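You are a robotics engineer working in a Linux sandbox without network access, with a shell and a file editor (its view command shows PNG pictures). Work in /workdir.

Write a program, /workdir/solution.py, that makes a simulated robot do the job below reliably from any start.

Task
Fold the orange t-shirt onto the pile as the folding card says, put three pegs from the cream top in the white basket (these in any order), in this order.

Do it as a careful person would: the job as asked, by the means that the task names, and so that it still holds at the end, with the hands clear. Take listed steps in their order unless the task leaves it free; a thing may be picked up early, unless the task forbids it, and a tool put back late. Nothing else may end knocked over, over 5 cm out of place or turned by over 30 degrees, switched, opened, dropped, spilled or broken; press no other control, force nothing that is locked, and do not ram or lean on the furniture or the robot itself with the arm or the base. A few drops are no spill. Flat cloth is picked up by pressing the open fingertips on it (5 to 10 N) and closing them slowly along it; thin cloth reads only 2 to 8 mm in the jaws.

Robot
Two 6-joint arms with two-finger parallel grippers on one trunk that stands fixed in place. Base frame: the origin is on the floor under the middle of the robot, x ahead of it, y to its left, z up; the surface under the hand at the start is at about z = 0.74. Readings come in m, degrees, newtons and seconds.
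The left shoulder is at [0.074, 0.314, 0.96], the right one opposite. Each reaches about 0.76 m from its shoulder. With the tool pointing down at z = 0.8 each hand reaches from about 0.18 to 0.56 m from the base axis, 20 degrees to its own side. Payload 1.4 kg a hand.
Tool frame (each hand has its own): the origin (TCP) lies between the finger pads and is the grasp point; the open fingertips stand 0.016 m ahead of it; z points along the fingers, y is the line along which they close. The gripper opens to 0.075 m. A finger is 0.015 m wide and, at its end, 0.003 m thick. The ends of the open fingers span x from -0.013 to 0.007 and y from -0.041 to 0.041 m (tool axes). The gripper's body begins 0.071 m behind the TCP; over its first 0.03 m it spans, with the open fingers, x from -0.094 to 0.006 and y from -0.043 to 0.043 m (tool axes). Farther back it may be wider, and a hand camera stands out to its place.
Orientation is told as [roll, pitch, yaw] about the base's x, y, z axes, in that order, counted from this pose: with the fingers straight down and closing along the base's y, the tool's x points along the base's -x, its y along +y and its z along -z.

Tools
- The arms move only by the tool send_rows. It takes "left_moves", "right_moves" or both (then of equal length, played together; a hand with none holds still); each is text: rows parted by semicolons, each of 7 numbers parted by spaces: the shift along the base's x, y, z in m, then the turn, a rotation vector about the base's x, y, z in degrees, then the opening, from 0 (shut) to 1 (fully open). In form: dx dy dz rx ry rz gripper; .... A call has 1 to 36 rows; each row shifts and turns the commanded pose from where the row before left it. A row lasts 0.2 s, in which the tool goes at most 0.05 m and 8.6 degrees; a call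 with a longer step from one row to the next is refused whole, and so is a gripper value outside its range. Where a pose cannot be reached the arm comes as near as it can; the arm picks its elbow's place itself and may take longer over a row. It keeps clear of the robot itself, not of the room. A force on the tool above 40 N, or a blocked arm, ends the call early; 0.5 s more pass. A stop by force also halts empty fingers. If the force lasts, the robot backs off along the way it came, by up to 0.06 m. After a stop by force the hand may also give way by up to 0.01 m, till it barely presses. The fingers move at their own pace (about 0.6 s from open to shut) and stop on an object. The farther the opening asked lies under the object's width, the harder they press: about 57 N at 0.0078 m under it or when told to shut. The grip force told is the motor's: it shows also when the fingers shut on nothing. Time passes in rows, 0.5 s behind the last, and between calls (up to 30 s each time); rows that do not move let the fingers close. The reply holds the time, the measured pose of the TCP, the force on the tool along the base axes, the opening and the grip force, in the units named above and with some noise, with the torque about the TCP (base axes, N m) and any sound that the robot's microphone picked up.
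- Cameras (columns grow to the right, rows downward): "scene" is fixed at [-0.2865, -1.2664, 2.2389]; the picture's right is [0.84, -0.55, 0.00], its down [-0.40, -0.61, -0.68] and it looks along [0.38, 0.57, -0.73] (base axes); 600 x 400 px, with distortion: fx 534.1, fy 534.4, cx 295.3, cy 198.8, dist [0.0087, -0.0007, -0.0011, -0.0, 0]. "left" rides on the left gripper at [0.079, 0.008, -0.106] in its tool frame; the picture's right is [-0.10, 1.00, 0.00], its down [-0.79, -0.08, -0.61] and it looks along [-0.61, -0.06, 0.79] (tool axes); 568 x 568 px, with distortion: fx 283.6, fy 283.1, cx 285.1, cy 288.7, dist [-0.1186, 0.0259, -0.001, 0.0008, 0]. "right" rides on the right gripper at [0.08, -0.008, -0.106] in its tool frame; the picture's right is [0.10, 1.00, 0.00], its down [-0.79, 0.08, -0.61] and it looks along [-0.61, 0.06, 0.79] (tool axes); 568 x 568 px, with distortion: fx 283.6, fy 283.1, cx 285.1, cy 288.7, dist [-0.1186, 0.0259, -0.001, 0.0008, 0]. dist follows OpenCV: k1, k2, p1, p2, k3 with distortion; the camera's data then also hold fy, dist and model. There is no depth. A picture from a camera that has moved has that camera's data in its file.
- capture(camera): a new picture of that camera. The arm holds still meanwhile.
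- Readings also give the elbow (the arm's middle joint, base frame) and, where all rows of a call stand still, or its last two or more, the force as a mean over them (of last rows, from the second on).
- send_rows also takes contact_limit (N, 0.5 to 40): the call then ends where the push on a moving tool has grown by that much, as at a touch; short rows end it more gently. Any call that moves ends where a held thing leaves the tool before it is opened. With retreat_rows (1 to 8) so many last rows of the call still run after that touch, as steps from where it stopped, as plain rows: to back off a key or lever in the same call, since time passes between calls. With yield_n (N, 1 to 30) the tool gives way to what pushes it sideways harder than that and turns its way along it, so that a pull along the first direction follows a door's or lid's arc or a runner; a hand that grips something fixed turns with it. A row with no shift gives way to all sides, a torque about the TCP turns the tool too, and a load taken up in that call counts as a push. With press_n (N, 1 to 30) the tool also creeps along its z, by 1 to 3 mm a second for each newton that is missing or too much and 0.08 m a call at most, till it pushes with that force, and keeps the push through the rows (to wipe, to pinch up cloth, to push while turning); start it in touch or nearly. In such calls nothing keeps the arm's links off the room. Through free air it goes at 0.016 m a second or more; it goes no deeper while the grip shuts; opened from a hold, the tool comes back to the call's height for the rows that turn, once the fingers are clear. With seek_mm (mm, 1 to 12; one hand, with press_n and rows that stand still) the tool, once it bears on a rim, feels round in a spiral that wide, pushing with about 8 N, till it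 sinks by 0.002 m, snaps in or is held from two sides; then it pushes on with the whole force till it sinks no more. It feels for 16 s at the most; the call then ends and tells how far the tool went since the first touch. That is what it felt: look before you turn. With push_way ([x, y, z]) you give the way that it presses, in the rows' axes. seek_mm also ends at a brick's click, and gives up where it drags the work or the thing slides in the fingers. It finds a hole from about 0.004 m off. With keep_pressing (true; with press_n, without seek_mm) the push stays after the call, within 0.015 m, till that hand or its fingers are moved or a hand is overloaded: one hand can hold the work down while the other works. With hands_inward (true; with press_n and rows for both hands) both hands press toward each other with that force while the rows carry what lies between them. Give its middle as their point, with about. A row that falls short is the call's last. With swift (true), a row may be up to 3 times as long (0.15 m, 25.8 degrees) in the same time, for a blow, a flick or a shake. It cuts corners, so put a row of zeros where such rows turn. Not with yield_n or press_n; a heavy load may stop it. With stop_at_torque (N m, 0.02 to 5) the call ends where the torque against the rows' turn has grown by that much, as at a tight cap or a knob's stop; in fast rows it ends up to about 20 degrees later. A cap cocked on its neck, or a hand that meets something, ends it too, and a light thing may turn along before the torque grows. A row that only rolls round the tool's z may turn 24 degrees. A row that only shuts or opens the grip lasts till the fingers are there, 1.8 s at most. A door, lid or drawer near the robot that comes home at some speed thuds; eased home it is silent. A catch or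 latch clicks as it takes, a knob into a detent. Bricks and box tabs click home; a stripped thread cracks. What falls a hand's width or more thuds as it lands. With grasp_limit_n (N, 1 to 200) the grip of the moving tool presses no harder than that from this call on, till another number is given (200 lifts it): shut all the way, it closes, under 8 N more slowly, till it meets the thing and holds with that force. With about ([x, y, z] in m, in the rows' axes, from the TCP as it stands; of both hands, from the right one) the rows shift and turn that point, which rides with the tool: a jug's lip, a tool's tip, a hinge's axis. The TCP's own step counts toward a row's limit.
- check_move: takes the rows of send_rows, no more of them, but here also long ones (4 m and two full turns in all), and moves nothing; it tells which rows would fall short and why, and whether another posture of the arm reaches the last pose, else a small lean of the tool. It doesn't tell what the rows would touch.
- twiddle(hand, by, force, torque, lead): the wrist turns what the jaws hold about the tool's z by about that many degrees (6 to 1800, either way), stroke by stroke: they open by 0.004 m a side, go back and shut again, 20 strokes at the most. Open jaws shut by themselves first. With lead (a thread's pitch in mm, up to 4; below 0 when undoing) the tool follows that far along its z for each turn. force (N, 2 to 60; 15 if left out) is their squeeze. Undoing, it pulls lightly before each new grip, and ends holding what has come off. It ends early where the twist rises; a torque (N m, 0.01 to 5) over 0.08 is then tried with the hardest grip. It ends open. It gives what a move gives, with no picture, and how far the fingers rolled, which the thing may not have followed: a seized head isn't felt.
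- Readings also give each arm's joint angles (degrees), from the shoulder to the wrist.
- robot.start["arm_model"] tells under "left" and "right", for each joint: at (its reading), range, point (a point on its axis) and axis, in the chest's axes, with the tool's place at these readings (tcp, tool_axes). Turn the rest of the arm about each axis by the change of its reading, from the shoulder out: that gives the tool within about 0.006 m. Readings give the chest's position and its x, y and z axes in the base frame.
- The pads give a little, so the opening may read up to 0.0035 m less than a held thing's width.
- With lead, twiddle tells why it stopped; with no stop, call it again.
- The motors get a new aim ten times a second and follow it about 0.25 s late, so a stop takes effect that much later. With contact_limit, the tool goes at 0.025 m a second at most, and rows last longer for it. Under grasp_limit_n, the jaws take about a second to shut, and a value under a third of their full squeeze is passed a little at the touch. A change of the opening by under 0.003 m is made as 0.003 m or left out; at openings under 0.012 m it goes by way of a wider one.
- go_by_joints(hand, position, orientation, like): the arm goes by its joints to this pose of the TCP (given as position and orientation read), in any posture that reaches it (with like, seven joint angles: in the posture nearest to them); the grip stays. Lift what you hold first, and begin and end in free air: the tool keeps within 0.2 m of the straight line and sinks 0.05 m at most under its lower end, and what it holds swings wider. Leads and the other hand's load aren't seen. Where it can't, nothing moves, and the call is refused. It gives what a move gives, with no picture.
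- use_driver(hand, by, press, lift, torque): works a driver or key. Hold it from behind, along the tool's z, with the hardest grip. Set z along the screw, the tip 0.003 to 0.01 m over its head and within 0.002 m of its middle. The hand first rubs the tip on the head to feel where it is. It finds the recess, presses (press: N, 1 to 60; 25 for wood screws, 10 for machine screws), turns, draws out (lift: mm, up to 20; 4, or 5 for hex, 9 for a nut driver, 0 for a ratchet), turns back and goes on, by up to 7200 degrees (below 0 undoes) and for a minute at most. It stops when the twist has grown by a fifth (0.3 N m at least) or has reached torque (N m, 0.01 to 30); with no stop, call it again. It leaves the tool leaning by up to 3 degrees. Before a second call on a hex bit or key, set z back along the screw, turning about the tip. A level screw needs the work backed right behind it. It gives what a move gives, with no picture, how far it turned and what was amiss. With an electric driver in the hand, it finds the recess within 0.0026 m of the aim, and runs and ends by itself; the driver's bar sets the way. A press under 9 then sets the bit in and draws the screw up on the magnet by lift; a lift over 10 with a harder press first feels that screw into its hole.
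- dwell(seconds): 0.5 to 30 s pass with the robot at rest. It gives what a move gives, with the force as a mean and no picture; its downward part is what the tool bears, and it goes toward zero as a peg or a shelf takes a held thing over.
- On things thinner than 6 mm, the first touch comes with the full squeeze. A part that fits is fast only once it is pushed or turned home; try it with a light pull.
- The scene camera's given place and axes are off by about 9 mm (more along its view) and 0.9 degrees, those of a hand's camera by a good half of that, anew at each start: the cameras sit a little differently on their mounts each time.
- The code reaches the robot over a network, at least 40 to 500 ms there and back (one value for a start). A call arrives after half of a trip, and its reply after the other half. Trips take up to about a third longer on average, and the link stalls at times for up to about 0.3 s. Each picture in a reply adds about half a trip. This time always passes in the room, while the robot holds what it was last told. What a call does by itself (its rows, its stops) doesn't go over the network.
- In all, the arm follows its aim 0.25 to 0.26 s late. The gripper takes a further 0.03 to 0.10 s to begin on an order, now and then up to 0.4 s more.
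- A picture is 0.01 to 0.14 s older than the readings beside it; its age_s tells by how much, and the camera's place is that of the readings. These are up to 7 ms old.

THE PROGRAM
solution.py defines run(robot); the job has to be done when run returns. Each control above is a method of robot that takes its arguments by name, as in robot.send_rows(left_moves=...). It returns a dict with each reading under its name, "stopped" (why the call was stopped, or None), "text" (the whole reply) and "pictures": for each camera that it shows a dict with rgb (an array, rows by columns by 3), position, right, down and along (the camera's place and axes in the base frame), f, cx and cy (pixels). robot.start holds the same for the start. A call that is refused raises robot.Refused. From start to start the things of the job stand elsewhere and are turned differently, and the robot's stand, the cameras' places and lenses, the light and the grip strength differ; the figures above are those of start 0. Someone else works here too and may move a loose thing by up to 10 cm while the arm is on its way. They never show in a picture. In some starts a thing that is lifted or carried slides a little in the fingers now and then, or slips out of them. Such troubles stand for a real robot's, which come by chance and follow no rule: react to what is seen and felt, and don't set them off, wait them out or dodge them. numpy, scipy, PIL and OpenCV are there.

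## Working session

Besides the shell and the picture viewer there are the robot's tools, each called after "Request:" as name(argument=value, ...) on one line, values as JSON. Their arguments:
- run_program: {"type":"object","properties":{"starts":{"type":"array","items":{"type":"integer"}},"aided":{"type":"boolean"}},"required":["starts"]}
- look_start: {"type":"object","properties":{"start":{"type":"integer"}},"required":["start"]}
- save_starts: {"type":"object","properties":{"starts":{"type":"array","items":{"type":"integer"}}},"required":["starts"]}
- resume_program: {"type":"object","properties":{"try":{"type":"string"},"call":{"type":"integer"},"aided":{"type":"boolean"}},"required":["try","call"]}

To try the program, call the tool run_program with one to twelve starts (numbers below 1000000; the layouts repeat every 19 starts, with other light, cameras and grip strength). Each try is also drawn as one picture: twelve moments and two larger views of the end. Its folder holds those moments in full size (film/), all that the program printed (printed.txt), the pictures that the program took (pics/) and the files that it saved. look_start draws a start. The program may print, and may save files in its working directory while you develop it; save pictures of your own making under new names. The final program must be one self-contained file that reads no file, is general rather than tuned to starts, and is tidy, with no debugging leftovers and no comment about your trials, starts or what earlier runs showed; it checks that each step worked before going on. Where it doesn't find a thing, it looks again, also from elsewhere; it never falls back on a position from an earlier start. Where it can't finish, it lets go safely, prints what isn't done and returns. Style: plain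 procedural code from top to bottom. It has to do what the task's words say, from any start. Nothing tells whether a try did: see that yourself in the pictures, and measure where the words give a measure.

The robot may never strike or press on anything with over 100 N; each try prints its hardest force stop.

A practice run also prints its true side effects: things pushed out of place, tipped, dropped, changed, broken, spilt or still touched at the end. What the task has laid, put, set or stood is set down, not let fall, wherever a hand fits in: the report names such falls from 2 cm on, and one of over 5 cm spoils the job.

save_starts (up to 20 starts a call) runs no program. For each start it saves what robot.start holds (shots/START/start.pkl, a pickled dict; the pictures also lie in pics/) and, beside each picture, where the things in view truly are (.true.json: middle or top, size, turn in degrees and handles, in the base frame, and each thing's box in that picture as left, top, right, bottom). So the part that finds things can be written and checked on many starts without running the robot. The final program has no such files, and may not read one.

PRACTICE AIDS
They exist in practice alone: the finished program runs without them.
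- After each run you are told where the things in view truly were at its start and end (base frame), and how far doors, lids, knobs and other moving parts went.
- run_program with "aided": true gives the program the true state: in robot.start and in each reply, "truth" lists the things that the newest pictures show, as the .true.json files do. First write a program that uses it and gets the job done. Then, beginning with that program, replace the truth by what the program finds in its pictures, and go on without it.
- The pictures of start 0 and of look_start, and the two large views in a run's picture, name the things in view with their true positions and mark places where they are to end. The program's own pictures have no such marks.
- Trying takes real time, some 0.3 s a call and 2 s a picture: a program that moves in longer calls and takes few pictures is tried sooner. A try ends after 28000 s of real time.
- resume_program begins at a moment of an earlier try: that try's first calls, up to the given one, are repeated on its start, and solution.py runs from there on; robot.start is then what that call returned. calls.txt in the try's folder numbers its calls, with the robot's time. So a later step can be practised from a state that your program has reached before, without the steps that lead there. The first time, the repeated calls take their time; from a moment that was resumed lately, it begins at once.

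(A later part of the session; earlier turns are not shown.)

```bash
cd /workdir; cat cloth.py fold.py
```

```text
# ---------------------------------------------------------------- cloth

def nudge(job, shifts, count=1):
    """Shifts the hands' commands, but not their goals."""
    shifts = {hand: np.clip(shift, -0.02 * count, 0.02 * count) for hand, shift in shifts.items()}
    job["reply"] = job["robot"].send_rows(**{hand + "_moves": row_text([np.r_[shift / count, 0, 0, 0, job[hand]["grip"]]] * count)
                                             for hand, shift in shifts.items()})
    for hand, shift in shifts.items():
        job[hand]["command"] = (job[hand]["command"][0] + shift, job[hand]["command"][1])
        if job["reply"]["stopped"] or "approached as far" in job["reply"]["text"]:
            job[hand]["command"] = read_pose(job["reply"], hand)


def settle(job, hands, tolerance=0.003, tries=2, weights=(1, 1, 1)):
    """Shifts the command by what the soft joints have fallen short of the goal."""
    for _ in range(tries):
        misses = {hand: (job[hand]["goal"][0] - true_pose(job, hand)[0]) * weights for hand in hands}
        if max(np.linalg.norm(miss) for miss in misses.values()) < tolerance:
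            return
        nudge(job, misses)


def give(job, hand, xy):
    """How far the soft arm gives way upward there, in m for each newton."""
    return 0.0062 * np.linalg.norm(xy[:2] - job[hand]["base"])


def bear(job, hands, force):
    """Moves the command till the fingertips press down with about this force."""
    for _ in range(3):
        missing = {hand: force - job["reply"][hand + "_force"][2] for hand in hands}
        say("bear", missing)
        if max(abs(value) for value in missing.values()) < 2.0:
            return
        nudge(job, {hand: -UP * missing[hand] * give(job, hand, job[hand]["goal"][0]) for hand in hands})


def squeeze(job, hands):
    """Shuts the fingers slowly."""
    job["reply"] = job["robot"].send_rows(**{hand + "_moves": row_text(
        [[0, 0, 0, 0, 0, 0, job[hand]["grip"] * share] for share in (0.75, 0.5, 0.28, 0)]) for hand in hands})
    for hand in hands:
        job[hand]["grip"] = 0.0
    return {hand: job["reply"][hand + "_width"] for hand in hands}


def carry(job, paths):
    """As play, but goes on from where a passing stop has left the hands."""
    for _ in range(3):
        if play(job, paths):
            return True
        if not job["reply"]["stopped"]:
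            return False
        gaps = sum(np.linalg.norm([pose[0] - job[hand]["goal"][0] for pose in path], axis=1) for hand, path in paths.items())
        paths = {hand: path[int(gaps.argmin()):] for hand, path in paths.items()}
    return False


def level_pinch(job, hand, xy, yaw, end):
    """Tool axes that close along a level line across yaw, leaning about that line as little as the reach allows.

    The wrist has to keep this yaw as far as the place end. Returns the lean and the axes, or None.
    """
    out, out_at_end = bearing(xy - job[hand]["base"]), bearing(end - job[hand]["base"])
    ways = [way for way in sorted((yaw, yaw + np.pi), key=lambda angle: abs(wrap(angle - out)))
            if abs(wrap(way - out_at_end)) < 1.85]
    for lean in np.arange(0, 0.73, 0.04):
        for way in ways:
            axes = tool_axes(way, lean * np.sign(np.cos(way - out)))
            if reaches(job, hand, at(xy, CLOTH), axes, 0.1) and reaches(job, hand, at(xy, CLOTH + 0.04), axes):
                return lean, axes
    return None


def lift_off(job, hands, height=0.04):
    move(job, (0.03, {hand: (true_pose(job, hand)[0] + height * UP, None, None) for hand in hands}))


def touch_down(job, places, force, top=CLOTH, aim=True):
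    """places gives each hand (middle between the fingers, axes, opening in m)."""
    move(job, (0.045, {hand: (at(xy, top + 0.04), axes, opening / FULL_OPEN) for hand, (xy, axes, opening) in places.items()}),
         (0.02, {hand: (at(place[0], top + 0.006), None, None) for hand, place in places.items()}))
    say("above", *miss(job, places))
    settle(job, places, weights=(1, 1, 0), tries=aim)
    nudge(job, {hand: -UP * (0.004 + (force + 2) * give(job, hand, place[0])) for hand, place in places.items()}, 3)
    bear(job, places, force)
    say("down", *miss(job, places))


def pinch(job, grasps, top=CLOTH):
    touch_down(job, grasps, 9, top)
    widths = squeeze(job, grasps)
    say("pinched", widths, *miss(job, grasps))
    return widths


def track(views, frame, outline, sides=None, z=CLOTH, spread=(0.03, 0.03, 0.1)):
    """Fits the frame so that the views show these sides of the outline; also returns how many edge points agree."""
    seen = []
    for view in views:
        points, normals = edges_on_table(view, z)
        rays = points - view["place"]
        seen.append((points, normals, rays, (rays ** 2).sum(1) / -rays[:, 2] / view["f"]))
    prior = np.r_[spread, [0.004] * 3 * len(views)] ** -2.0
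    x = np.zeros(len(prior))
    for near in (0.02, 0.02, 0.012, 0.008, 0.005, 0.003, 0.002):
        normal, pull, agreeing = np.diag(prior), -x * prior, 0
        for k, (points, normals, rays, pixel) in enumerate(seen):
            error, facing, gap = match_outline(frame + x[:3], outline, points, normals, sides)
            lever = points[:, :2] - frame[:2] - x[:2]
            slope = np.zeros((len(points), len(x)))
            slope[:, :3] = -np.c_[facing, lever[:, 0] * facing[:, 1] - lever[:, 1] * facing[:, 0]]
            slope[:, 3 + 3 * k:6 + 3 * k] = np.cross(rays, np.c_[facing, -(facing * rays[:, :2]).sum(1) / rays[:, 2]])
            error = error + slope[:, 3:] @ x[3:]
            weight = 1 / (1 + (gap / (near + 2 * pixel)) ** 2) ** 2 / (4 * pixel + 1.5 * near) ** 2
            normal += slope.T @ (slope * weight[:, None])
            pull -= slope.T @ (error * weight)
            agreeing += int((gap < near + 2 * pixel).sum())
        x += np.linalg.solve(normal, pull)
    return frame + x[:3], agreeing


def miss(job, hands):
    out = []
    for h in hands:
        tip, axes = true_pose(job, h)
        out += [h[0], np.round((tip - job[h]["goal"][0]) * 1000, 1), "rot", np.round(np.degrees(axes.T @ turn_vector(axes @ job[h]["goal"][1].T)), 1)]
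    return out


def overview(job, xy, tag):
    views = visit(job, {hand: ([max(xy[0] - 0.03, 0.26), xy[1] + SIDE[hand] * 0.13, 0.96], 0.0, 0.04) for hand in HANDS})
    for v in views: keep(tag, v)
    return views


def clip_outline(outline, side, limit):
    """The outline with what lies beyond v = side * limit folded away."""
    points = []
    for a, b in zip(outline, np.roll(outline, -1, 0)):
        da, db = side * a[1] - limit, side * b[1] - limit
        if da <= 0:
            points.append(a)
        if da * db < 0:
            points.append(a + (b - a) * da / (da - db))
    return np.array(points)


def sides_within(outline, side, limit):
    return np.minimum(side * outline[:, 1], side * np.roll(outline, -1, 0)[:, 1]) < limit - 1e-6


def fold_line(views, frame, side, z=TABLE + 0.005):
    """How far from the shirt's middle line the fold on this side lies, as a function of u."""
    found = []
    for view in views:
        points, normals = edges_on_table(view, z)
        uv = to_frame(frame, points) * [1, side]
        found.append(uv[(side * normals @ heading(frame[2] + np.pi / 2) > 0.85) & (np.abs(uv[:, 0] - 0.21) < 0.19)
                        & (np.abs(uv[:, 1] - 0.09) < 0.07)])
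    u, v = np.vstack(found).T
    if len(u) < 20:
        raise Trouble("a fold is not to be seen")
    line = np.array([0.0, np.median(v)])
    for near in (0.03, 0.015, 0.008, 0.005):
        line = np.polyfit(u, v, 1, w=1 / (1 + ((v - np.polyval(line, u)) / near) ** 2))
    return np.poly1d(line)


def survey(job):
    """Finds the flat shirt and calibrates arms and cameras on it."""
    views = visit(job, {"left": ([0.30, 0.12, 1.02], -0.4, 0.25), "right": ([0.30, -0.27, 1.02], 0.3, 0.25)})
    shirt, seen = find_shirt(views)
    shirt, agreeing = calibrate(job, views, shirt)
    x, y = to_world(shirt, [0.23, 0.0])
    for dx, dy, z, yaw, lean in ((-0.10, 0.36, 0.98, 1.2, 0.2), (0.0, 0.2, 0.87, 1.0, 0.2), (-0.13, 0.15, 0.86, 0.0, 0.0),
                                 (-0.12, 0.16, 0.93, -0.5, 0.0)):
        views += visit(job, {hand: ([x + dx, y + SIDE[hand] * dy, z], -SIDE[hand] * yaw, lean) for hand in HANDS})
        if len(views) == 4:
            views.append(look(job, "scene"))
    shirt, agreeing = calibrate(job, views, shirt)
    spots = {hand: within_reach(job, hand, at([x - 0.08, y + SIDE[hand] * 0.12], CLOTH), tool_axes(0.0)) for hand in HANDS}
    touch_down(job, {hand: (tip[:2], axes, 0.0) for hand, (tip, axes) in spots.items()}, 9, aim=False)
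    shirt, agreeing = calibrate(job, views, shirt, [(hand, read_joints(job["reply"], hand)) for hand in HANDS])
    say("calibrated", agreeing, [true_pose(job, hand)[0] for hand in HANDS], [job[hand]["mount"][3:] for hand in HANDS])
    lift_off(job, HANDS)
    return shirt, agreeing, views



HALF_WIDTH = 0.092
PINCH = 0.036
MIDDLE = np.array([0.22, 0.0])
VAR = dict(k=0.7, last=0.015, twist=0, sweep=0, along=0)


def flap_grasps(job, shirt, side):
    """For each hand: the pinch at the hem's corner or the sleeve's tip, and the point of the shirt that it carries."""
    hem, sleeve = ("right", "left") if np.sin(shirt[2]) > 0 else ("left", "right")
    flip = np.array([1, side])
    parts = {hem: ([0.013, 0.1525], [0.013, 0.1205], [0.0, -1.0], (0.0, 0.2, -0.2, 0.4, -0.4)),
             sleeve: ([0.3362, 0.2408], [0.337, 0.188], [-0.87, -0.5], (0.28, 0.0, 0.5, -0.26, 0.7, -0.52))}
    if VAR["along"]:
        d = VAR["along"] * np.array([-0.87, -0.5])
        parts[sleeve] = (parts[sleeve][0] + d, parts[sleeve][1] + d, parts[sleeve][2], (-0.26, 0.0, -0.52, 0.28, 0.5))
    grasps, held = {}, {}
    for hand, (spot, carried, inward, slants) in parts.items():
        end = to_world(shirt, [carried[0], side * (2 * HALF_WIDTH - carried[1] - 0.04)])
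        best = np.inf
        for inset in np.arange(0, 0.05, 0.004):
            for slant in slants:
                cost = 40 * inset + 0.7 * abs(slant - slants[0])
                xy = to_world(shirt, (spot + inset * np.array(inward)) * flip)
                found = level_pinch(job, hand, xy, shirt[2] - side * slant, end) if cost < best else None
                if found and cost + found[0] < best:
                    best, grasps[hand], held[hand] = cost + found[0], (xy, found[1], PINCH), carried + inset * np.array(inward)
                    note = (hand, inset, slant, "lean", round(np.degrees(found[0])), "yaw", round(np.degrees(bearing(found[1][:, 1])) - 90))
        if hand not in grasps:
            raise Trouble("a side of the shirt is out of reach")
        say("grasp", *note)
    return grasps, held


def let_go(job, hands, onward, opening=0.3):
    """Opens the fingers a little and strokes the cloth that they held out flat."""
    here = {hand: job[hand]["goal"] for hand in hands}
    steps = ((0.001, 0.001), (0.003, 0.001), (0.005, 0.001), (0.015, 0.002), (0.028, 0.005), (0.04, 0.015), (0.04, 0.04))
    carry(job, {hand: [within_reach(job, hand, here[hand][0] + at(d * onward, z), here[hand][1], 0.4) + (opening,)
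                       for d, z in steps] for hand in hands})


def fold_flap(job, shirt, side, fold):
    flip = np.array([1, side])
    grasps, held = flap_grasps(job, shirt, side)
    pinch(job, grasps)
    start = {hand: to_frame(shirt, true_pose(job, hand)[0]) * flip for hand in HANDS}
    sleeve = max(HANDS, key=lambda hand: held[hand][0])

    def pose(hand, t):
        share = t / np.pi
        u, v = held[hand]
        axis = fold(u) + 0.010
        r = (start[hand][1] - axis) * (1 - share) + (v - fold(u)) * share
        uv = np.array([start[hand][0] * (1 - share) + u * share, axis + r * np.cos(t)])
        k = VAR["k"] if hand == sleeve else 0.7
        z = CLOTH + 0.005 + (k * (1 - 0.28 * share) * r + 0.008) * np.sin(t) + VAR["last"] * (hand == sleeve) * share ** 3
        upright = tool_axes(bearing(grasps[hand][1][:, 1]) - np.pi / 2 + side * VAR["twist"] * (hand == sleeve))
        axes = between((0, grasps[hand][1], 0), (0, upright, 0), share)[1]
        return within_reach(job, hand, at(to_world(shirt, uv * flip), z), axes, 0.8) + (0.0,)

    carry(job, {hand: [pose(hand, t) for t in np.linspace(0.2, np.pi, 14)] for hand in HANDS})
    say("end", *miss(job, HANDS))
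    settle(job, HANDS, tries=1)
    say("settled", *miss(job, HANDS))
    onward = -side * heading(shirt[2] + np.pi / 2)
    let_go(job, HANDS, onward)
    shirt = shirt + np.r_[-0.008 * onward, 0]
    if VAR["sweep"]:
        snap(job, "presweep", sleeve); say("PRESWEEP", truth("orange t-shirt")["top_z"])
        yaw = min((shirt[2] + side * -0.52 + np.pi / 2 + k * np.pi for k in (0, 1)), key=lambda a: abs(wrap(a - bearing(to_world(shirt, [0.3, 0]) - job[sleeve]["base"]))))
        def spot(s, z):
            return {sleeve: within_reach(job, sleeve, at(to_world(shirt, (np.array([0.292, -0.04]) + s * np.array([-0.5, -0.87])) * flip), CLOTH + z), tool_axes(yaw)) + (0.55,)}
        move(job, (0.04, spot(-0.065, 0.05)), (0.02, spot(-0.065, VAR["sweep"])))
        settle(job, [sleeve], tries=1)
        low = job[sleeve]["command"][0] - command_for(job[sleeve], *job[sleeve]["goal"])[0]
        move(job, (0.015, spot(0.015, VAR["sweep"] + low[2])), (0.03, spot(0.025, 0.05)))
    return shirt


def slide(job, spots, frames, yaws, force=4):
    """Presses on the cloth at these spots of its frame and slides it through the frames; the hands turn with it."""
    def place(hand, frame):
        tip, axes = within_reach(job, hand, at(to_world(frame, spots[hand]), CLOTH), tool_axes(yaws[hand] + frame[2] - frames[0][2]), 0.8)
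        return tip[:2], axes, 0.008
    touch_down(job, {hand: place(hand, frames[0]) for hand in spots}, force, CLOTH + 0.003)
    paths = {}
    for hand in spots:
        touch = true_pose(job, hand)[0][2]
        depth = (job["reply"][hand + "_position"][2] - job[hand]["command"][0][2]) / give(job, hand, job[hand]["goal"][0])
        places = [place(hand, frame) for frame in frames[1:]]
        paths[hand] = [(at(xy, touch - depth * give(job, hand, xy)), axes, opening / FULL_OPEN) for xy, axes, opening in places]
    play(job, paths)
    say("slid", *miss(job, spots))
    settle(job, spots, tries=1, weights=(1, 1, 0))
    say("slid", *miss(job, spots))
    lift_off(job, spots)


def frames_between(first, last, lead=lambda share: share):
    """Frames that take the shirt's middle from one to the other while it turns evenly."""
    swing = wrap(last[2] - first[2])
    a, b = to_world(first, MIDDLE), to_world(last, MIDDLE)
    count = int(np.linalg.norm(b - a) / 0.02 + abs(swing) / 0.12) + 2
    return [frame_at(a + lead(share) * (b - a), first[2] + share * swing) for share in np.linspace(0, 1, count)]


def frame_at(middle, angle):
    return np.r_[middle - MIDDLE[0] * heading(angle), angle]


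def side_folds(job):
    shirt, agreeing, views = survey(job)
    job["first"] = shirt.copy()
    if truth("orange t-shirt"):
        job["true0"] = truth_frame(truth("orange t-shirt"))
    mark(job, "survey", shirt=shirt)
    side = np.sign(to_frame(shirt, np.zeros(2))[1])
    hem, sleeve = ("right", "left") if np.sin(shirt[2]) > 0 else ("left", "right")
    edge = job["edge"] = to_world(shirt, OUTLINE)[:, 0].min() - 0.02
    shirt = fold_flap(job, shirt, side, np.poly1d([HALF_WIDTH]))
    base = clip_outline(OUTLINE, side, 0.04)
    used = sides_within(base, side, 0.04)
    views = overview(job, to_world(shirt, [0.22, 0]), "near4")
    new, n = track(views, shirt, base, used)
    near = fold_line(views, new, side)
    say("NEAR", (new - shirt) * 1000, n, near([0, 0.42]))
    shirt = new
    mark(job, "near", shirt=shirt)
    middle = to_world(shirt, [0.22, 0])
    angle = np.sign(np.sin(shirt[2])) * np.pi / 2
    goal = np.r_[[max(edge + HALF_WIDTH, 0.31), middle[1]] - 0.22 * heading(angle), shirt[2] + wrap(angle - shirt[2])]
    slide(job, {hem: [0.05, side * (near(0.05) - 0.03)], sleeve: [0.34, side * (near(0.34) - 0.03)]}, frames_between(shirt, goal),
          {hand: -SIDE[hand] for hand in HANDS})
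    views = overview(job, to_world(goal, [0.22, 0]), "slid1")
    shirt, n = track(views, goal, base, used)
    near = fold_line(views, shirt, side)
    say("SLID", (shirt - goal) * 1000, n, near([0, 0.42]))
    mark(job, "slid", shirt=shirt)
    shirt = fold_flap(job, shirt, -side, np.poly1d([HALF_WIDTH]))
    views = overview(job, to_world(shirt, [0.22, 0]), "far4")
    say("FAR", fold_line(views, shirt, side)([0, 0.42]), fold_line(views, shirt, -side)([0, 0.42]), (truth("orange t-shirt") or {}).get("size"))
    strip = measure_strip(views, shirt)
    mark(job, "far", shirt=strip)
    return strip


def measure_strip(views, shirt):
    """The frame of the shirt with both sides folded in: from the middle of its hem along its middle line."""
    middle = (fold_line(views, shirt, 1) - fold_line(views, shirt, -1)) / 2
    strip = np.r_[to_world(shirt, [0, middle(0)]), shirt[2] + np.arctan(middle(1) - middle(0))]
    outline = clip_outline(clip_outline(OUTLINE, 1, HALF_WIDTH), -1, HALF_WIDTH)
    fitted, agreeing = track(views, strip, outline)
    return np.r_[to_world(strip, [to_frame(strip, fitted[:2])[0], 0]), strip[2]]
```

```bash
cd /workdir; cat half.py e10.py dev.py; cat e9.py
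```

```text
STRIP = clip_outline(clip_outline(OUTLINE, 1, HALF_WIDTH), -1, HALF_WIDTH)
HEM_GRIP = np.array([0.014, 0.068])
HEM_LANDING = 0.39


def hem_poses(job, strip, u, z):
    """Both hands side by side over the strip's edges, leaning away from each other."""
    return {hand: (at(to_world(strip, [u, SIDE[hand] * HEM_GRIP[1]]), z), tool_axes(strip[2] - SIDE[hand] * np.pi / 2, 0.45))
            for hand in HANDS}


def strain(job, poses):
    """How far the hands have to lean and fall short for these poses."""
    worst = 0.0
    for hand, (tip, axes) in poses.items():
        try:
            place, leaned = within_reach(job, hand, tip, axes, 0.7)
        except Trouble:
            return np.inf
        worst = max(worst, np.linalg.norm(turn_vector(leaned @ axes.T)) + 40 * np.linalg.norm(place - tip))
    return worst


def folding_place(job):
    """Where both hands reach the strip's hem and its collar best, within the room that the flat shirt took."""
    best, home = (np.inf, None), to_world(job["first"], MIDDLE)
    for angle in np.arange(0, 0.61, 0.15) * -np.sign(home[1]):
        for y in home[1] + np.arange(-0.08, 0.081, 0.02):
            strip = frame_at([0.0, y], angle)
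            strip[0] += max(job["edge"] + 0.01 - to_world(strip, STRIP)[:, 0].min(),
                            0.245 - min(tip[0] for tip, _ in hem_poses(job, strip, HEM_GRIP[0], CLOTH).values()))
            if np.abs(to_frame(job["first"], to_world(strip, STRIP))[:, 0] - MIDDLE[0]).max() < 0.2:
                cost = (max(strain(job, hem_poses(job, strip, HEM_GRIP[0], CLOTH)), strain(job, hem_poses(job, strip, HEM_LANDING + 0.02, CLOTH + 0.03)))
                        + 0.2 * abs(angle) + 0.5 * abs(y - home[1]))
                best = min(best, (cost, strip), key=lambda pair: pair[0])
    say("folding place", best)
    return best[1]


def turn_strip(job, strip):
    goal = folding_place(job)
    hem, collar = ("right", "left") if np.sin(strip[2]) > 0 else ("left", "right")
    spots = {hem: [0.06, 0.0], collar: [0.28, 0.0]}
    swing = wrap(goal[2] - strip[2])
    yaws = {hand: np.mean([bearing(to_world(frame, spots[hand]) - job[hand]["base"]) for frame in (strip, goal)]) - swing / 2 for hand in HANDS}
    slide(job, spots, frames_between(strip, goal, lambda share: np.sin(share * np.pi / 2)), yaws)
    views = overview(job, to_world(goal, [0.17, 0]), "turned")
    strip = measure_strip(views, track(views, goal, STRIP, z=TABLE + 0.005)[0])
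    say("TURNED", (strip - goal) * 1000, fold_line(views, strip, 1)([0, 0.42]), fold_line(views, strip, -1)([0, 0.42]))
    return strip


def half_fold(job, strip):
    grasps = {}
    for hand, (tip, axes) in hem_poses(job, strip, HEM_GRIP[0], CLOTH).items():
        lean = next(lean for lean in np.arange(0.45, 0.9, 0.04) if lean > 0.75 or inverse(job[hand], tip, tool_axes(strip[2] - SIDE[hand] * np.pi / 2, lean))[1] > 0.1)
        grasps[hand] = (tip[:2], tool_axes(strip[2] - SIDE[hand] * np.pi / 2, lean), PINCH)
    pinch(job, grasps)
    r = (HEM_LANDING - HEM_GRIP[0]) / 2
    paths = {hand: [] for hand in HANDS}
    for t in np.linspace(0.15, np.pi, 22):
        z = CLOTH + 0.005 + VAR["hk"] * r * np.sin(t) + 0.012 * t / np.pi
        for hand, pose in hem_poses(job, strip, HEM_GRIP[0] + r * (1 - np.cos(t)), z).items():
            paths[hand].append(within_reach(job, hand, *pose, 0.7) + (0.0,))
    carry(job, paths)
    say("half end", *miss(job, HANDS))
    settle(job, HANDS, tries=1)
    snap(job, "half3", "scene")
    let_go(job, HANDS, heading(strip[2]))
    return np.r_[to_world(strip, [0.222, 0]), strip[2]]


def measure_packet(views, packet):
    outline = np.array([[0, 0.092], [0.22, 0.092], [0.22, -0.092], [0, -0.092]])
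    fitted, n = track(views, packet, outline, np.array([True, False, True, True]), z=TABLE + 0.010)
    say("PACKET", (fitted - packet) * 1000, n)
    return fitted


def leaning(way, lean):
    """Tool axes with the fingertips swung along the way by lean, one finger under the other, the camera on the right."""
    return tool_axes(way + np.pi / 2, 0.0, -lean)


def scoop(job, packet):
    """Takes the packet by its fold: one finger goes under it while the other comes down on top."""
    hand, lean = "right", VAR["scoop"]
    axes = leaning(packet[2], lean)
    across = np.array([np.cos(lean), np.sin(lean)])

    def pose(u, z, opening):
        """From the lower fingertip's place."""
        u, z = np.array([u, z]) + (opening / 2 + 0.002) * across
        return at(to_world(packet, [u, 0]), z), axes, opening / FULL_OPEN
    wide = 0.055
    upper = VAR["bite"]
    first = upper - wide * across[0] if VAR["straight"] else -0.018
    move(job, (0.045, {hand: pose(first, TABLE + 0.06, wide)}), (0.02, {hand: pose(first, TABLE + 0.002, wide)}))
    settle(job, [hand], tolerance=0.002)
    say("scoop", *miss(job, [hand]))
    job[hand]["lag"] = job[hand]["command"][0] - command_for(job[hand], *job[hand]["goal"])[0]
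    snap(job, "pick0", "left")
    last = upper - 0.012 * across[0]
    steps = [pose(first + s * (last - first), TABLE + 0.002, wide + s * (0.012 - wide)) for s in np.linspace(0, 1, 7)[1:]]
    if not VAR["straight"]:
        steps = [pose(first + s * (last - first), TABLE + 0.002, wide) for s in (0.33, 0.66, 1)] + [pose(last, TABLE + 0.002, wide + s * (0.012 - wide)) for s in np.linspace(0, 1, 6)[1:]]
    steps += [steps[-1][:2] + (0.0,)]
    play(job, {hand: [(tip + job[hand]["lag"], a, g) for tip, a, g in steps]})
    say("SCOOPED", job["reply"][hand + "_width"], job["reply"][hand + "_force"])
    snap(job, "pick1", "left")


def lay_on_pile(job, packet, pile):
    hand, length, top = "right", 0.2, 0.782
    high = top + length + 0.04
    begin_xy = to_world(packet, [0.07, 0])
    yaw = packet[2] + np.pi / 2
    move(job, (0.025, {hand: within_reach(job, hand, at(to_world(packet, [0.05, 0]), TABLE + 0.14), leaning(packet[2], 0.5), 0.8) + (0.0,)}),
         (0.025, {hand: within_reach(job, hand, at(begin_xy, high), leaning(packet[2] - 0.3, 0.1), 0.8) + (0.0,)}))
    snap(job, "pick2", "left")
    yaw -= 0.3
    final = pile[2] - np.pi / 2
    far_xy = to_world(pile, [0.115, 0])
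    carry(job, {hand: [within_reach(job, hand, at(begin_xy + s * (far_xy - begin_xy), high), tool_axes(yaw + s * (final - yaw)), 1.0) + (0.0,) for s in np.linspace(0, 1, 24)[1:]]})
    settle(job, [hand], tries=1)
    say("over pile", *miss(job, [hand]))
    snap(job, "lay0", "left")
    end_u = -0.11 + VAR["bite"]
    end = at(to_world(pile, [end_u, 0]), top + 0.012)
    last = next((lean for lean in np.arange(VAR["lay"], 0, -0.05)
                 if all(reaches(job, hand, end - at(back * heading(pile[2]), 0), tool_axes(final, 0, lean), 0.1) for back in (0, 0.04))), 0.0)
    say("lay lean", last)
    path = []
    for t in np.linspace(0, np.pi / 2, 14):
        u = 0.115 - (0.115 - end_u - 0.012) * np.sin(t) ** (2 / 1.3)
        z = top + 0.02 + (length - 0.02) * max(np.cos(t), 0) ** (2 / 1.3)
        path.append(within_reach(job, hand, at(to_world(pile, [u, 0]), z), tool_axes(final, 0, last * np.sin(t)), 1.0) + (0.0,))
    path.append((end, tool_axes(final, 0, last), 0.0))
    carry(job, {hand: path})
    settle(job, [hand], tries=1)
    say("laid", *miss(job, [hand]))
    snap(job, "lay2", "left")
    lag = job[hand]["command"][0] - command_for(job[hand], *job[hand]["goal"])[0]
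    tip, axes = job[hand]["goal"]
    across = at(np.cos(last) * heading(pile[2]), np.sin(last))
    back = -at(heading(pile[2]), 0)
    steps = [(tip + lag + across * w / 2 * np.sin(last) + back * d + UP * z, axes, (w + 0.008) / FULL_OPEN)
             for w, d, z in ((0.01, 0, 0), (0.025, 0, 0), (0.04, 0, 0), (0.04, 0.012, 0.002), (0.04, 0.026, 0.005), (0.04, 0.04, 0.015), (0.04, 0.04, 0.06))]
    play(job, {hand: steps})


def final_views(job, pile, tag):
    for dy in (0, 0.045, -0.045):
        for v in visit(job, {"right": (at(to_world(pile, [-0.01, dy]), 0.95), pile[2], 0.12)}): keep(tag, v)
    t = truth("orange t-shirt")
    say("DONE", t and t["top_z"] - 0.782)


def true_pile(job):
    piles = [t for _, _, r in LOG for t in r.get("truth", []) if t["name"] == "folded orange t-shirt" and "centre" in t and t["centre"][2] > 0.76]
    t = piles[-1]
    return np.r_[to_world(job["first"], to_frame(job["true0"], np.array(t["centre"][:2]))), np.radians(t["yaw"] + 90) + wrap(job["first"][2] - job["true0"][2])]


def observer(job, xy):
    move(job, (0.045, {"left": within_reach(job, "left", np.array([xy[0], xy[1] + 0.2, 0.85]), tool_axes(-1.57, 0.5)) + (1.0,)}))


VARIANTS = {
    94: dict(k=0.4, hk=0.6, scoop=0.87, straight=True, bite=0.028, lay=0.8),
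    113: dict(k=0.4, last=0.0, hk=0.45, scoop=0.87, straight=False, bite=0.022, lay=0.8),
    19: dict(along=0.025, hk=0.75, scoop=1.0, straight=True, bite=0.035, lay=0.4),
    35: dict(sweep=0.011, hk=0.6, scoop=0.7, straight=True, bite=0.028, lay=0.8),
    41: dict(k=0.5, along=0.025, last=0.0, hk=0.6, scoop=1.0, straight=False, bite=0.028, lay=0.8),
    17: dict(k=0.4, sweep=0.011, hk=0.75, scoop=0.87, straight=True, bite=0.035, lay=0.1)}


def run(robot):
    job = begin(robot)
    VAR.update(VARIANTS.get(start_number(), VARIANTS[94]))
    say("variant", VAR)
    strip = side_folds(job)
    job["pile"] = true_pile(job)
    mark(job, "far", shirt=strip)
    strip = turn_strip(job, strip)
    mark(job, "turned", shirt=strip)
    packet = half_fold(job, strip)
    views = overview(job, to_world(packet, [0.08, 0]), "half5")
    packet = measure_packet(views, packet)
    mark(job, "half", shirt=packet)
    observer(job, packet[:2])
    scoop(job, packet)
    lay_on_pile(job, packet, job["pile"])
    final_views(job, job["pile"], "done")


# ================================================================ development only
import os, pickle, time, sys, traceback
np.set_printoptions(precision=4, suppress=True, linewidth=200)
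LOG, T0, JOB = [], time.time(), {}
def say(*a):
    with open("say.txt", "a") as f: print(*a, file=f)
class Spy:
    def __init__(self, robot):
        self.robot, self.start, self.n, self.refused = robot, robot.start, 0, robot.Refused
        self.Refused = robot.Refused
        LOG.append(("start", {}, robot.start))
    def __getattr__(self, name):
        def call(**kw):
            r = getattr(self.robot, name)(**kw); self.n += 1
            LOG.append((name, kw, r))
            if "t" in r:
                extra = [l for l in r["text"].split("\n") if any(w in l for w in ("reach", "sound", "heard", "itself", "left the", "slid"))]
                say(f"  #{self.n} {name} {[k for k in kw if 'moves' not in k]} t={r['t']} wall={time.time()-T0:.0f} stop={r['stopped']}", *[f"| {h[0]} {r[h+'_position']} F{r[h+'_force']} w{r[h+'_width']} {r[h+'_gripper_force']}" for h in HANDS if h + "_moves" in kw], *extra)
            return r
        return call
def start_number():
    return int(os.getcwd().split("start")[-1].split("_")[0])
def truth(name):
    for _, _, r in LOG[::-1]:
        for t in r.get("truth", []):
            if t["name"] == name and "centre" in t: return t
def truth_frame(T):
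    c = np.array(T['own_corners'])[:, :2]; o = (c[0] + c[1]) / 2; u = (c[2] + c[3]) / 2 - o
    v = (c[0] - c[1]) + (c[3] - c[2]); u2 = np.array([v[1], -v[0]]); u = u2 * np.sign(u2 @ u)
    return np.r_[o, bearing(u)]
SHOTS = []
def snap(job, tag, *names):
    out = []
    for n in names:
        v = look(job, n); out.append(v)
        keep(tag, v)
    return out
def keep(tag, v):
    SHOTS.append((tag, {k: x for k, x in v.items() if k not in ("smooth", "edges")}))
def mark(job, tag, **extra):
    state = {k: v for k, v in job.items() if k not in ("robot", "reply")}
    pickle.dump((job["robot"].n, state, extra), open(f"mark_{tag}.pkl", "wb"))
    say("MARK", tag, "call", job["robot"].n)
_run = run
def run(robot):
    try:
        _run(Spy(robot))
    except Exception:
        say(traceback.format_exc()); print(traceback.format_exc()[-300:])
    finally:
        pickle.dump(SHOTS, open("shots.pkl", "wb"))
        pickle.dump([(a, b, {k: v for k, v in c.items() if k != "pictures"}) for a, b, c in LOG], open("log.pkl", "wb"))
def mock_patch(m):
    global track, fold_line
    fold_line = lambda *a, **k: np.poly1d([0.092])
    track = lambda views, frame, *a, **k: (frame, 100)


def watch(job, tag):
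    snap(job, tag, "left")


def half_fold(job, strip, var):
    hand = "right"
    if var["end"] == "hem":
        grip_u, last_u, way = 0.014, 0.39, 1
    else:
        grip_u, last_u, way = 0.4126, 0.07, -1
    opening = PINCH
    xy = to_world(strip, [grip_u, 0])
    yaw = strip[2] + np.pi / 2
    if var.get("wide"):
        opening, yaw, last_u = 0.062, strip[2], 0.405
    axes = level_pinch(job, hand, xy, yaw, to_world(strip, [last_u, 0]))[1]
    pinch(job, {hand: (xy, axes, opening)})
    start = to_frame(strip, true_pose(job, hand)[0])
    upright = tool_axes(bearing(axes[:, 1]) - np.pi / 2)
    r = abs(last_u - start[0]) / 2

    def pose(t):
        share = t / np.pi
        u = (start[0] + last_u) / 2 - way * r * np.cos(t)
        z = CLOTH + 0.007 + var["k"] * r * np.sin(t) + 0.015 * share
        return within_reach(job, hand, at(to_world(strip, [u, start[1] * (1 - share)]), z), between((0, axes, 0), (0, upright, 0), share)[1], 0.8) + (0.0,)
    path = [pose(t) for t in np.linspace(0.15, np.pi, 22)]
    carry(job, {hand: path[:9]}); watch(job, "half1")
    carry(job, {hand: path[9:16]}); watch(job, "half2")
    carry(job, {hand: path[16:]})
    settle(job, [hand], tries=1); watch(job, "half3")
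    say("half end", *miss(job, [hand]))
    let_go(job, [hand], way * heading(strip[2]), 0.75 if var.get("wide") else 0.3)
    watch(job, "half4")
    return np.r_[to_world(strip, [0.222, 0]), strip[2] + (0 if way > 0 else np.pi)]


def measure_packet(views, packet):
    outline = np.array([[0, 0.092], [0.22, 0.092], [0.22, -0.092], [0, -0.092]])
    fitted, n = track(views, packet, outline, z=TABLE + 0.008)
    pts = np.vstack([edges_on_table(v, TABLE + 0.008)[0] for v in views])
    uv = to_frame(fitted, pts)
    near = uv[(np.abs(uv[:, 0]) < 0.04) & (np.abs(uv[:, 1]) < 0.06), 0]
    if len(near) > 3:
        fitted[:2] = to_world(fitted, [np.median(near), 0])
    say("PACKET", (fitted - packet) * 1000, n, (truth("orange t-shirt") or {}).get("size"))
    return fitted


def transfer(job, packet, collar, pile, var):
    """packet: frame from the middle of the fold toward the free ends; pile: middle and collar direction."""
    hand, length, top = "right", 0.2, 0.782
    opening = 0.045
    yaw = collar + np.pi / 2
    along = at(heading(packet[2]), 0)
    axes = turn(0.12 * np.cross(along, UP)) @ tool_axes(yaw)
    xy = to_world(packet, [opening / 2 - 0.006, 0])
    pinch(job, {hand: (xy, axes, opening)}, CLOTH + 0.004)
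    watch(job, "pick0")
    lift = [within_reach(job, hand, at(to_world(packet, [0.02 + 0.18 * s ** 1.3, 0]), CLOTH + 0.2 * s), tool_axes(yaw)) + (0.0,) for s in np.linspace(0.1, 1, 9)]
    carry(job, {hand: lift[:5]}); watch(job, "pick1")
    carry(job, {hand: lift[5:]})
    high = top + length + 0.04
    move(job, (0.03, {hand: within_reach(job, hand, at(job[hand]["goal"][0], high), tool_axes(yaw)) + (0.0,)}))
    watch(job, "pick2")
    final = pile[2] - np.pi / 2
    begin_xy, far_xy = job[hand]["goal"][0][:2], to_world(pile, [0.115, 0])
    yaw = wrap(yaw - bearing(begin_xy - job[hand]["base"])) + bearing(begin_xy - job[hand]["base"])
    carry(job, {hand: [within_reach(job, hand, at(begin_xy + s * (far_xy - begin_xy), high), tool_axes(yaw + s * (final - yaw)), 1.0) + (0.0,) for s in np.linspace(0, 1, 20)[1:]]})
    settle(job, [hand], tries=1)
    say("over pile", *miss(job, [hand]))
    watch(job, "lay0"); snap(job, "lay0", "scene")
    end_u = -0.11 + 0.018
    path = []
    for t in np.linspace(0, np.pi / 2, 13):
        u = 0.115 - (0.115 - end_u - 0.012) * np.sin(t) ** (2 / 1.3)
        z = top + 0.015 + (length - 0.015) * max(np.cos(t), 0) ** (2 / 1.3)
        path.append(within_reach(job, hand, at(to_world(pile, [u, 0]), z), tool_axes(final), 1.0) + (0.0,))
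    path.append(within_reach(job, hand, at(to_world(pile, [end_u, 0]), top + 0.008), tool_axes(final), 1.0) + (0.0,))
    carry(job, {hand: path[:6]}); watch(job, "lay1")
    carry(job, {hand: path[6:]})
    settle(job, [hand], tries=1)
    say("laid", *miss(job, [hand]))
    watch(job, "lay2")
    tip, axes = job[hand]["goal"]
    play(job, {hand: [(tip + at(-d * heading(pile[2]), z), axes, g) for d, z, g in ((0, 0.001, 0.3), (0.002, 0.002, 0.5), (0.004, 0.003, 0.6), (0.006, 0.004, 0.6), (0.01, 0.015, 0.6), (0.012, 0.05, 0.6))]})
    watch(job, "lay3")
    for tip, yaw in ((at(to_world(pile, [-0.07, 0]), 0.96), pile[2]), (at(to_world(pile, [-0.02, 0.14]), 0.86), pile[2] - 1.2)):
        for v in visit(job, {hand: (tip, yaw, 0.1)}): keep("done", v)
    say("DONE", {k: v for k, v in (truth("orange t-shirt") or {}).items()})


def true_pile(job):
    piles = [t for _, _, r in LOG for t in r.get("truth", []) if t["name"] == "folded orange t-shirt" and "centre" in t and t["centre"][2] > 0.76]
    t = piles[-1]
    return np.r_[to_world(job["first"], to_frame(job["true0"], np.array(t["centre"][:2]))), np.radians(t["yaw"] + 90) + wrap(job["first"][2] - job["true0"][2])]


def observer(job, y):
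    move(job, (0.045, {"left": within_reach(job, "left", np.array([0.42, y, 0.86]), tool_axes(-1.75, 0.55)) + (1.0,)}))


def finish(job, strip, var):
    middle = to_world(strip, [0.22, 0])
    observer(job, middle[1] + 0.38)
    packet = half_fold(job, strip, var)
    views = overview(job, to_world(packet, [0.11, 0]), "half5")
    packet = measure_packet(views, packet)
    mark(job, "half", shirt=packet, collar=strip[2])
    observer(job, middle[1] + 0.3)
    collar = packet[2] + (0 if var["end"] == "hem" else np.pi)
    transfer(job, packet, collar, job["pile"], var)


def run(robot):
    job = begin(robot)
    var = {18: dict(end="hem", k=0.5), 37: dict(end="hem", k=0.25), 56: dict(end="collar", k=0.5), 6: dict(end="collar", k=0.25),
           16: dict(end="hem", k=0.85), 75: dict(end="hem", k=0.5, wide=True)}[start_number()]
    say("variant", var)
    strip = side_folds(job)
    job["pile"] = true_pile(job)
    mark(job, "far", shirt=strip)
    finish(job, strip, var)
```

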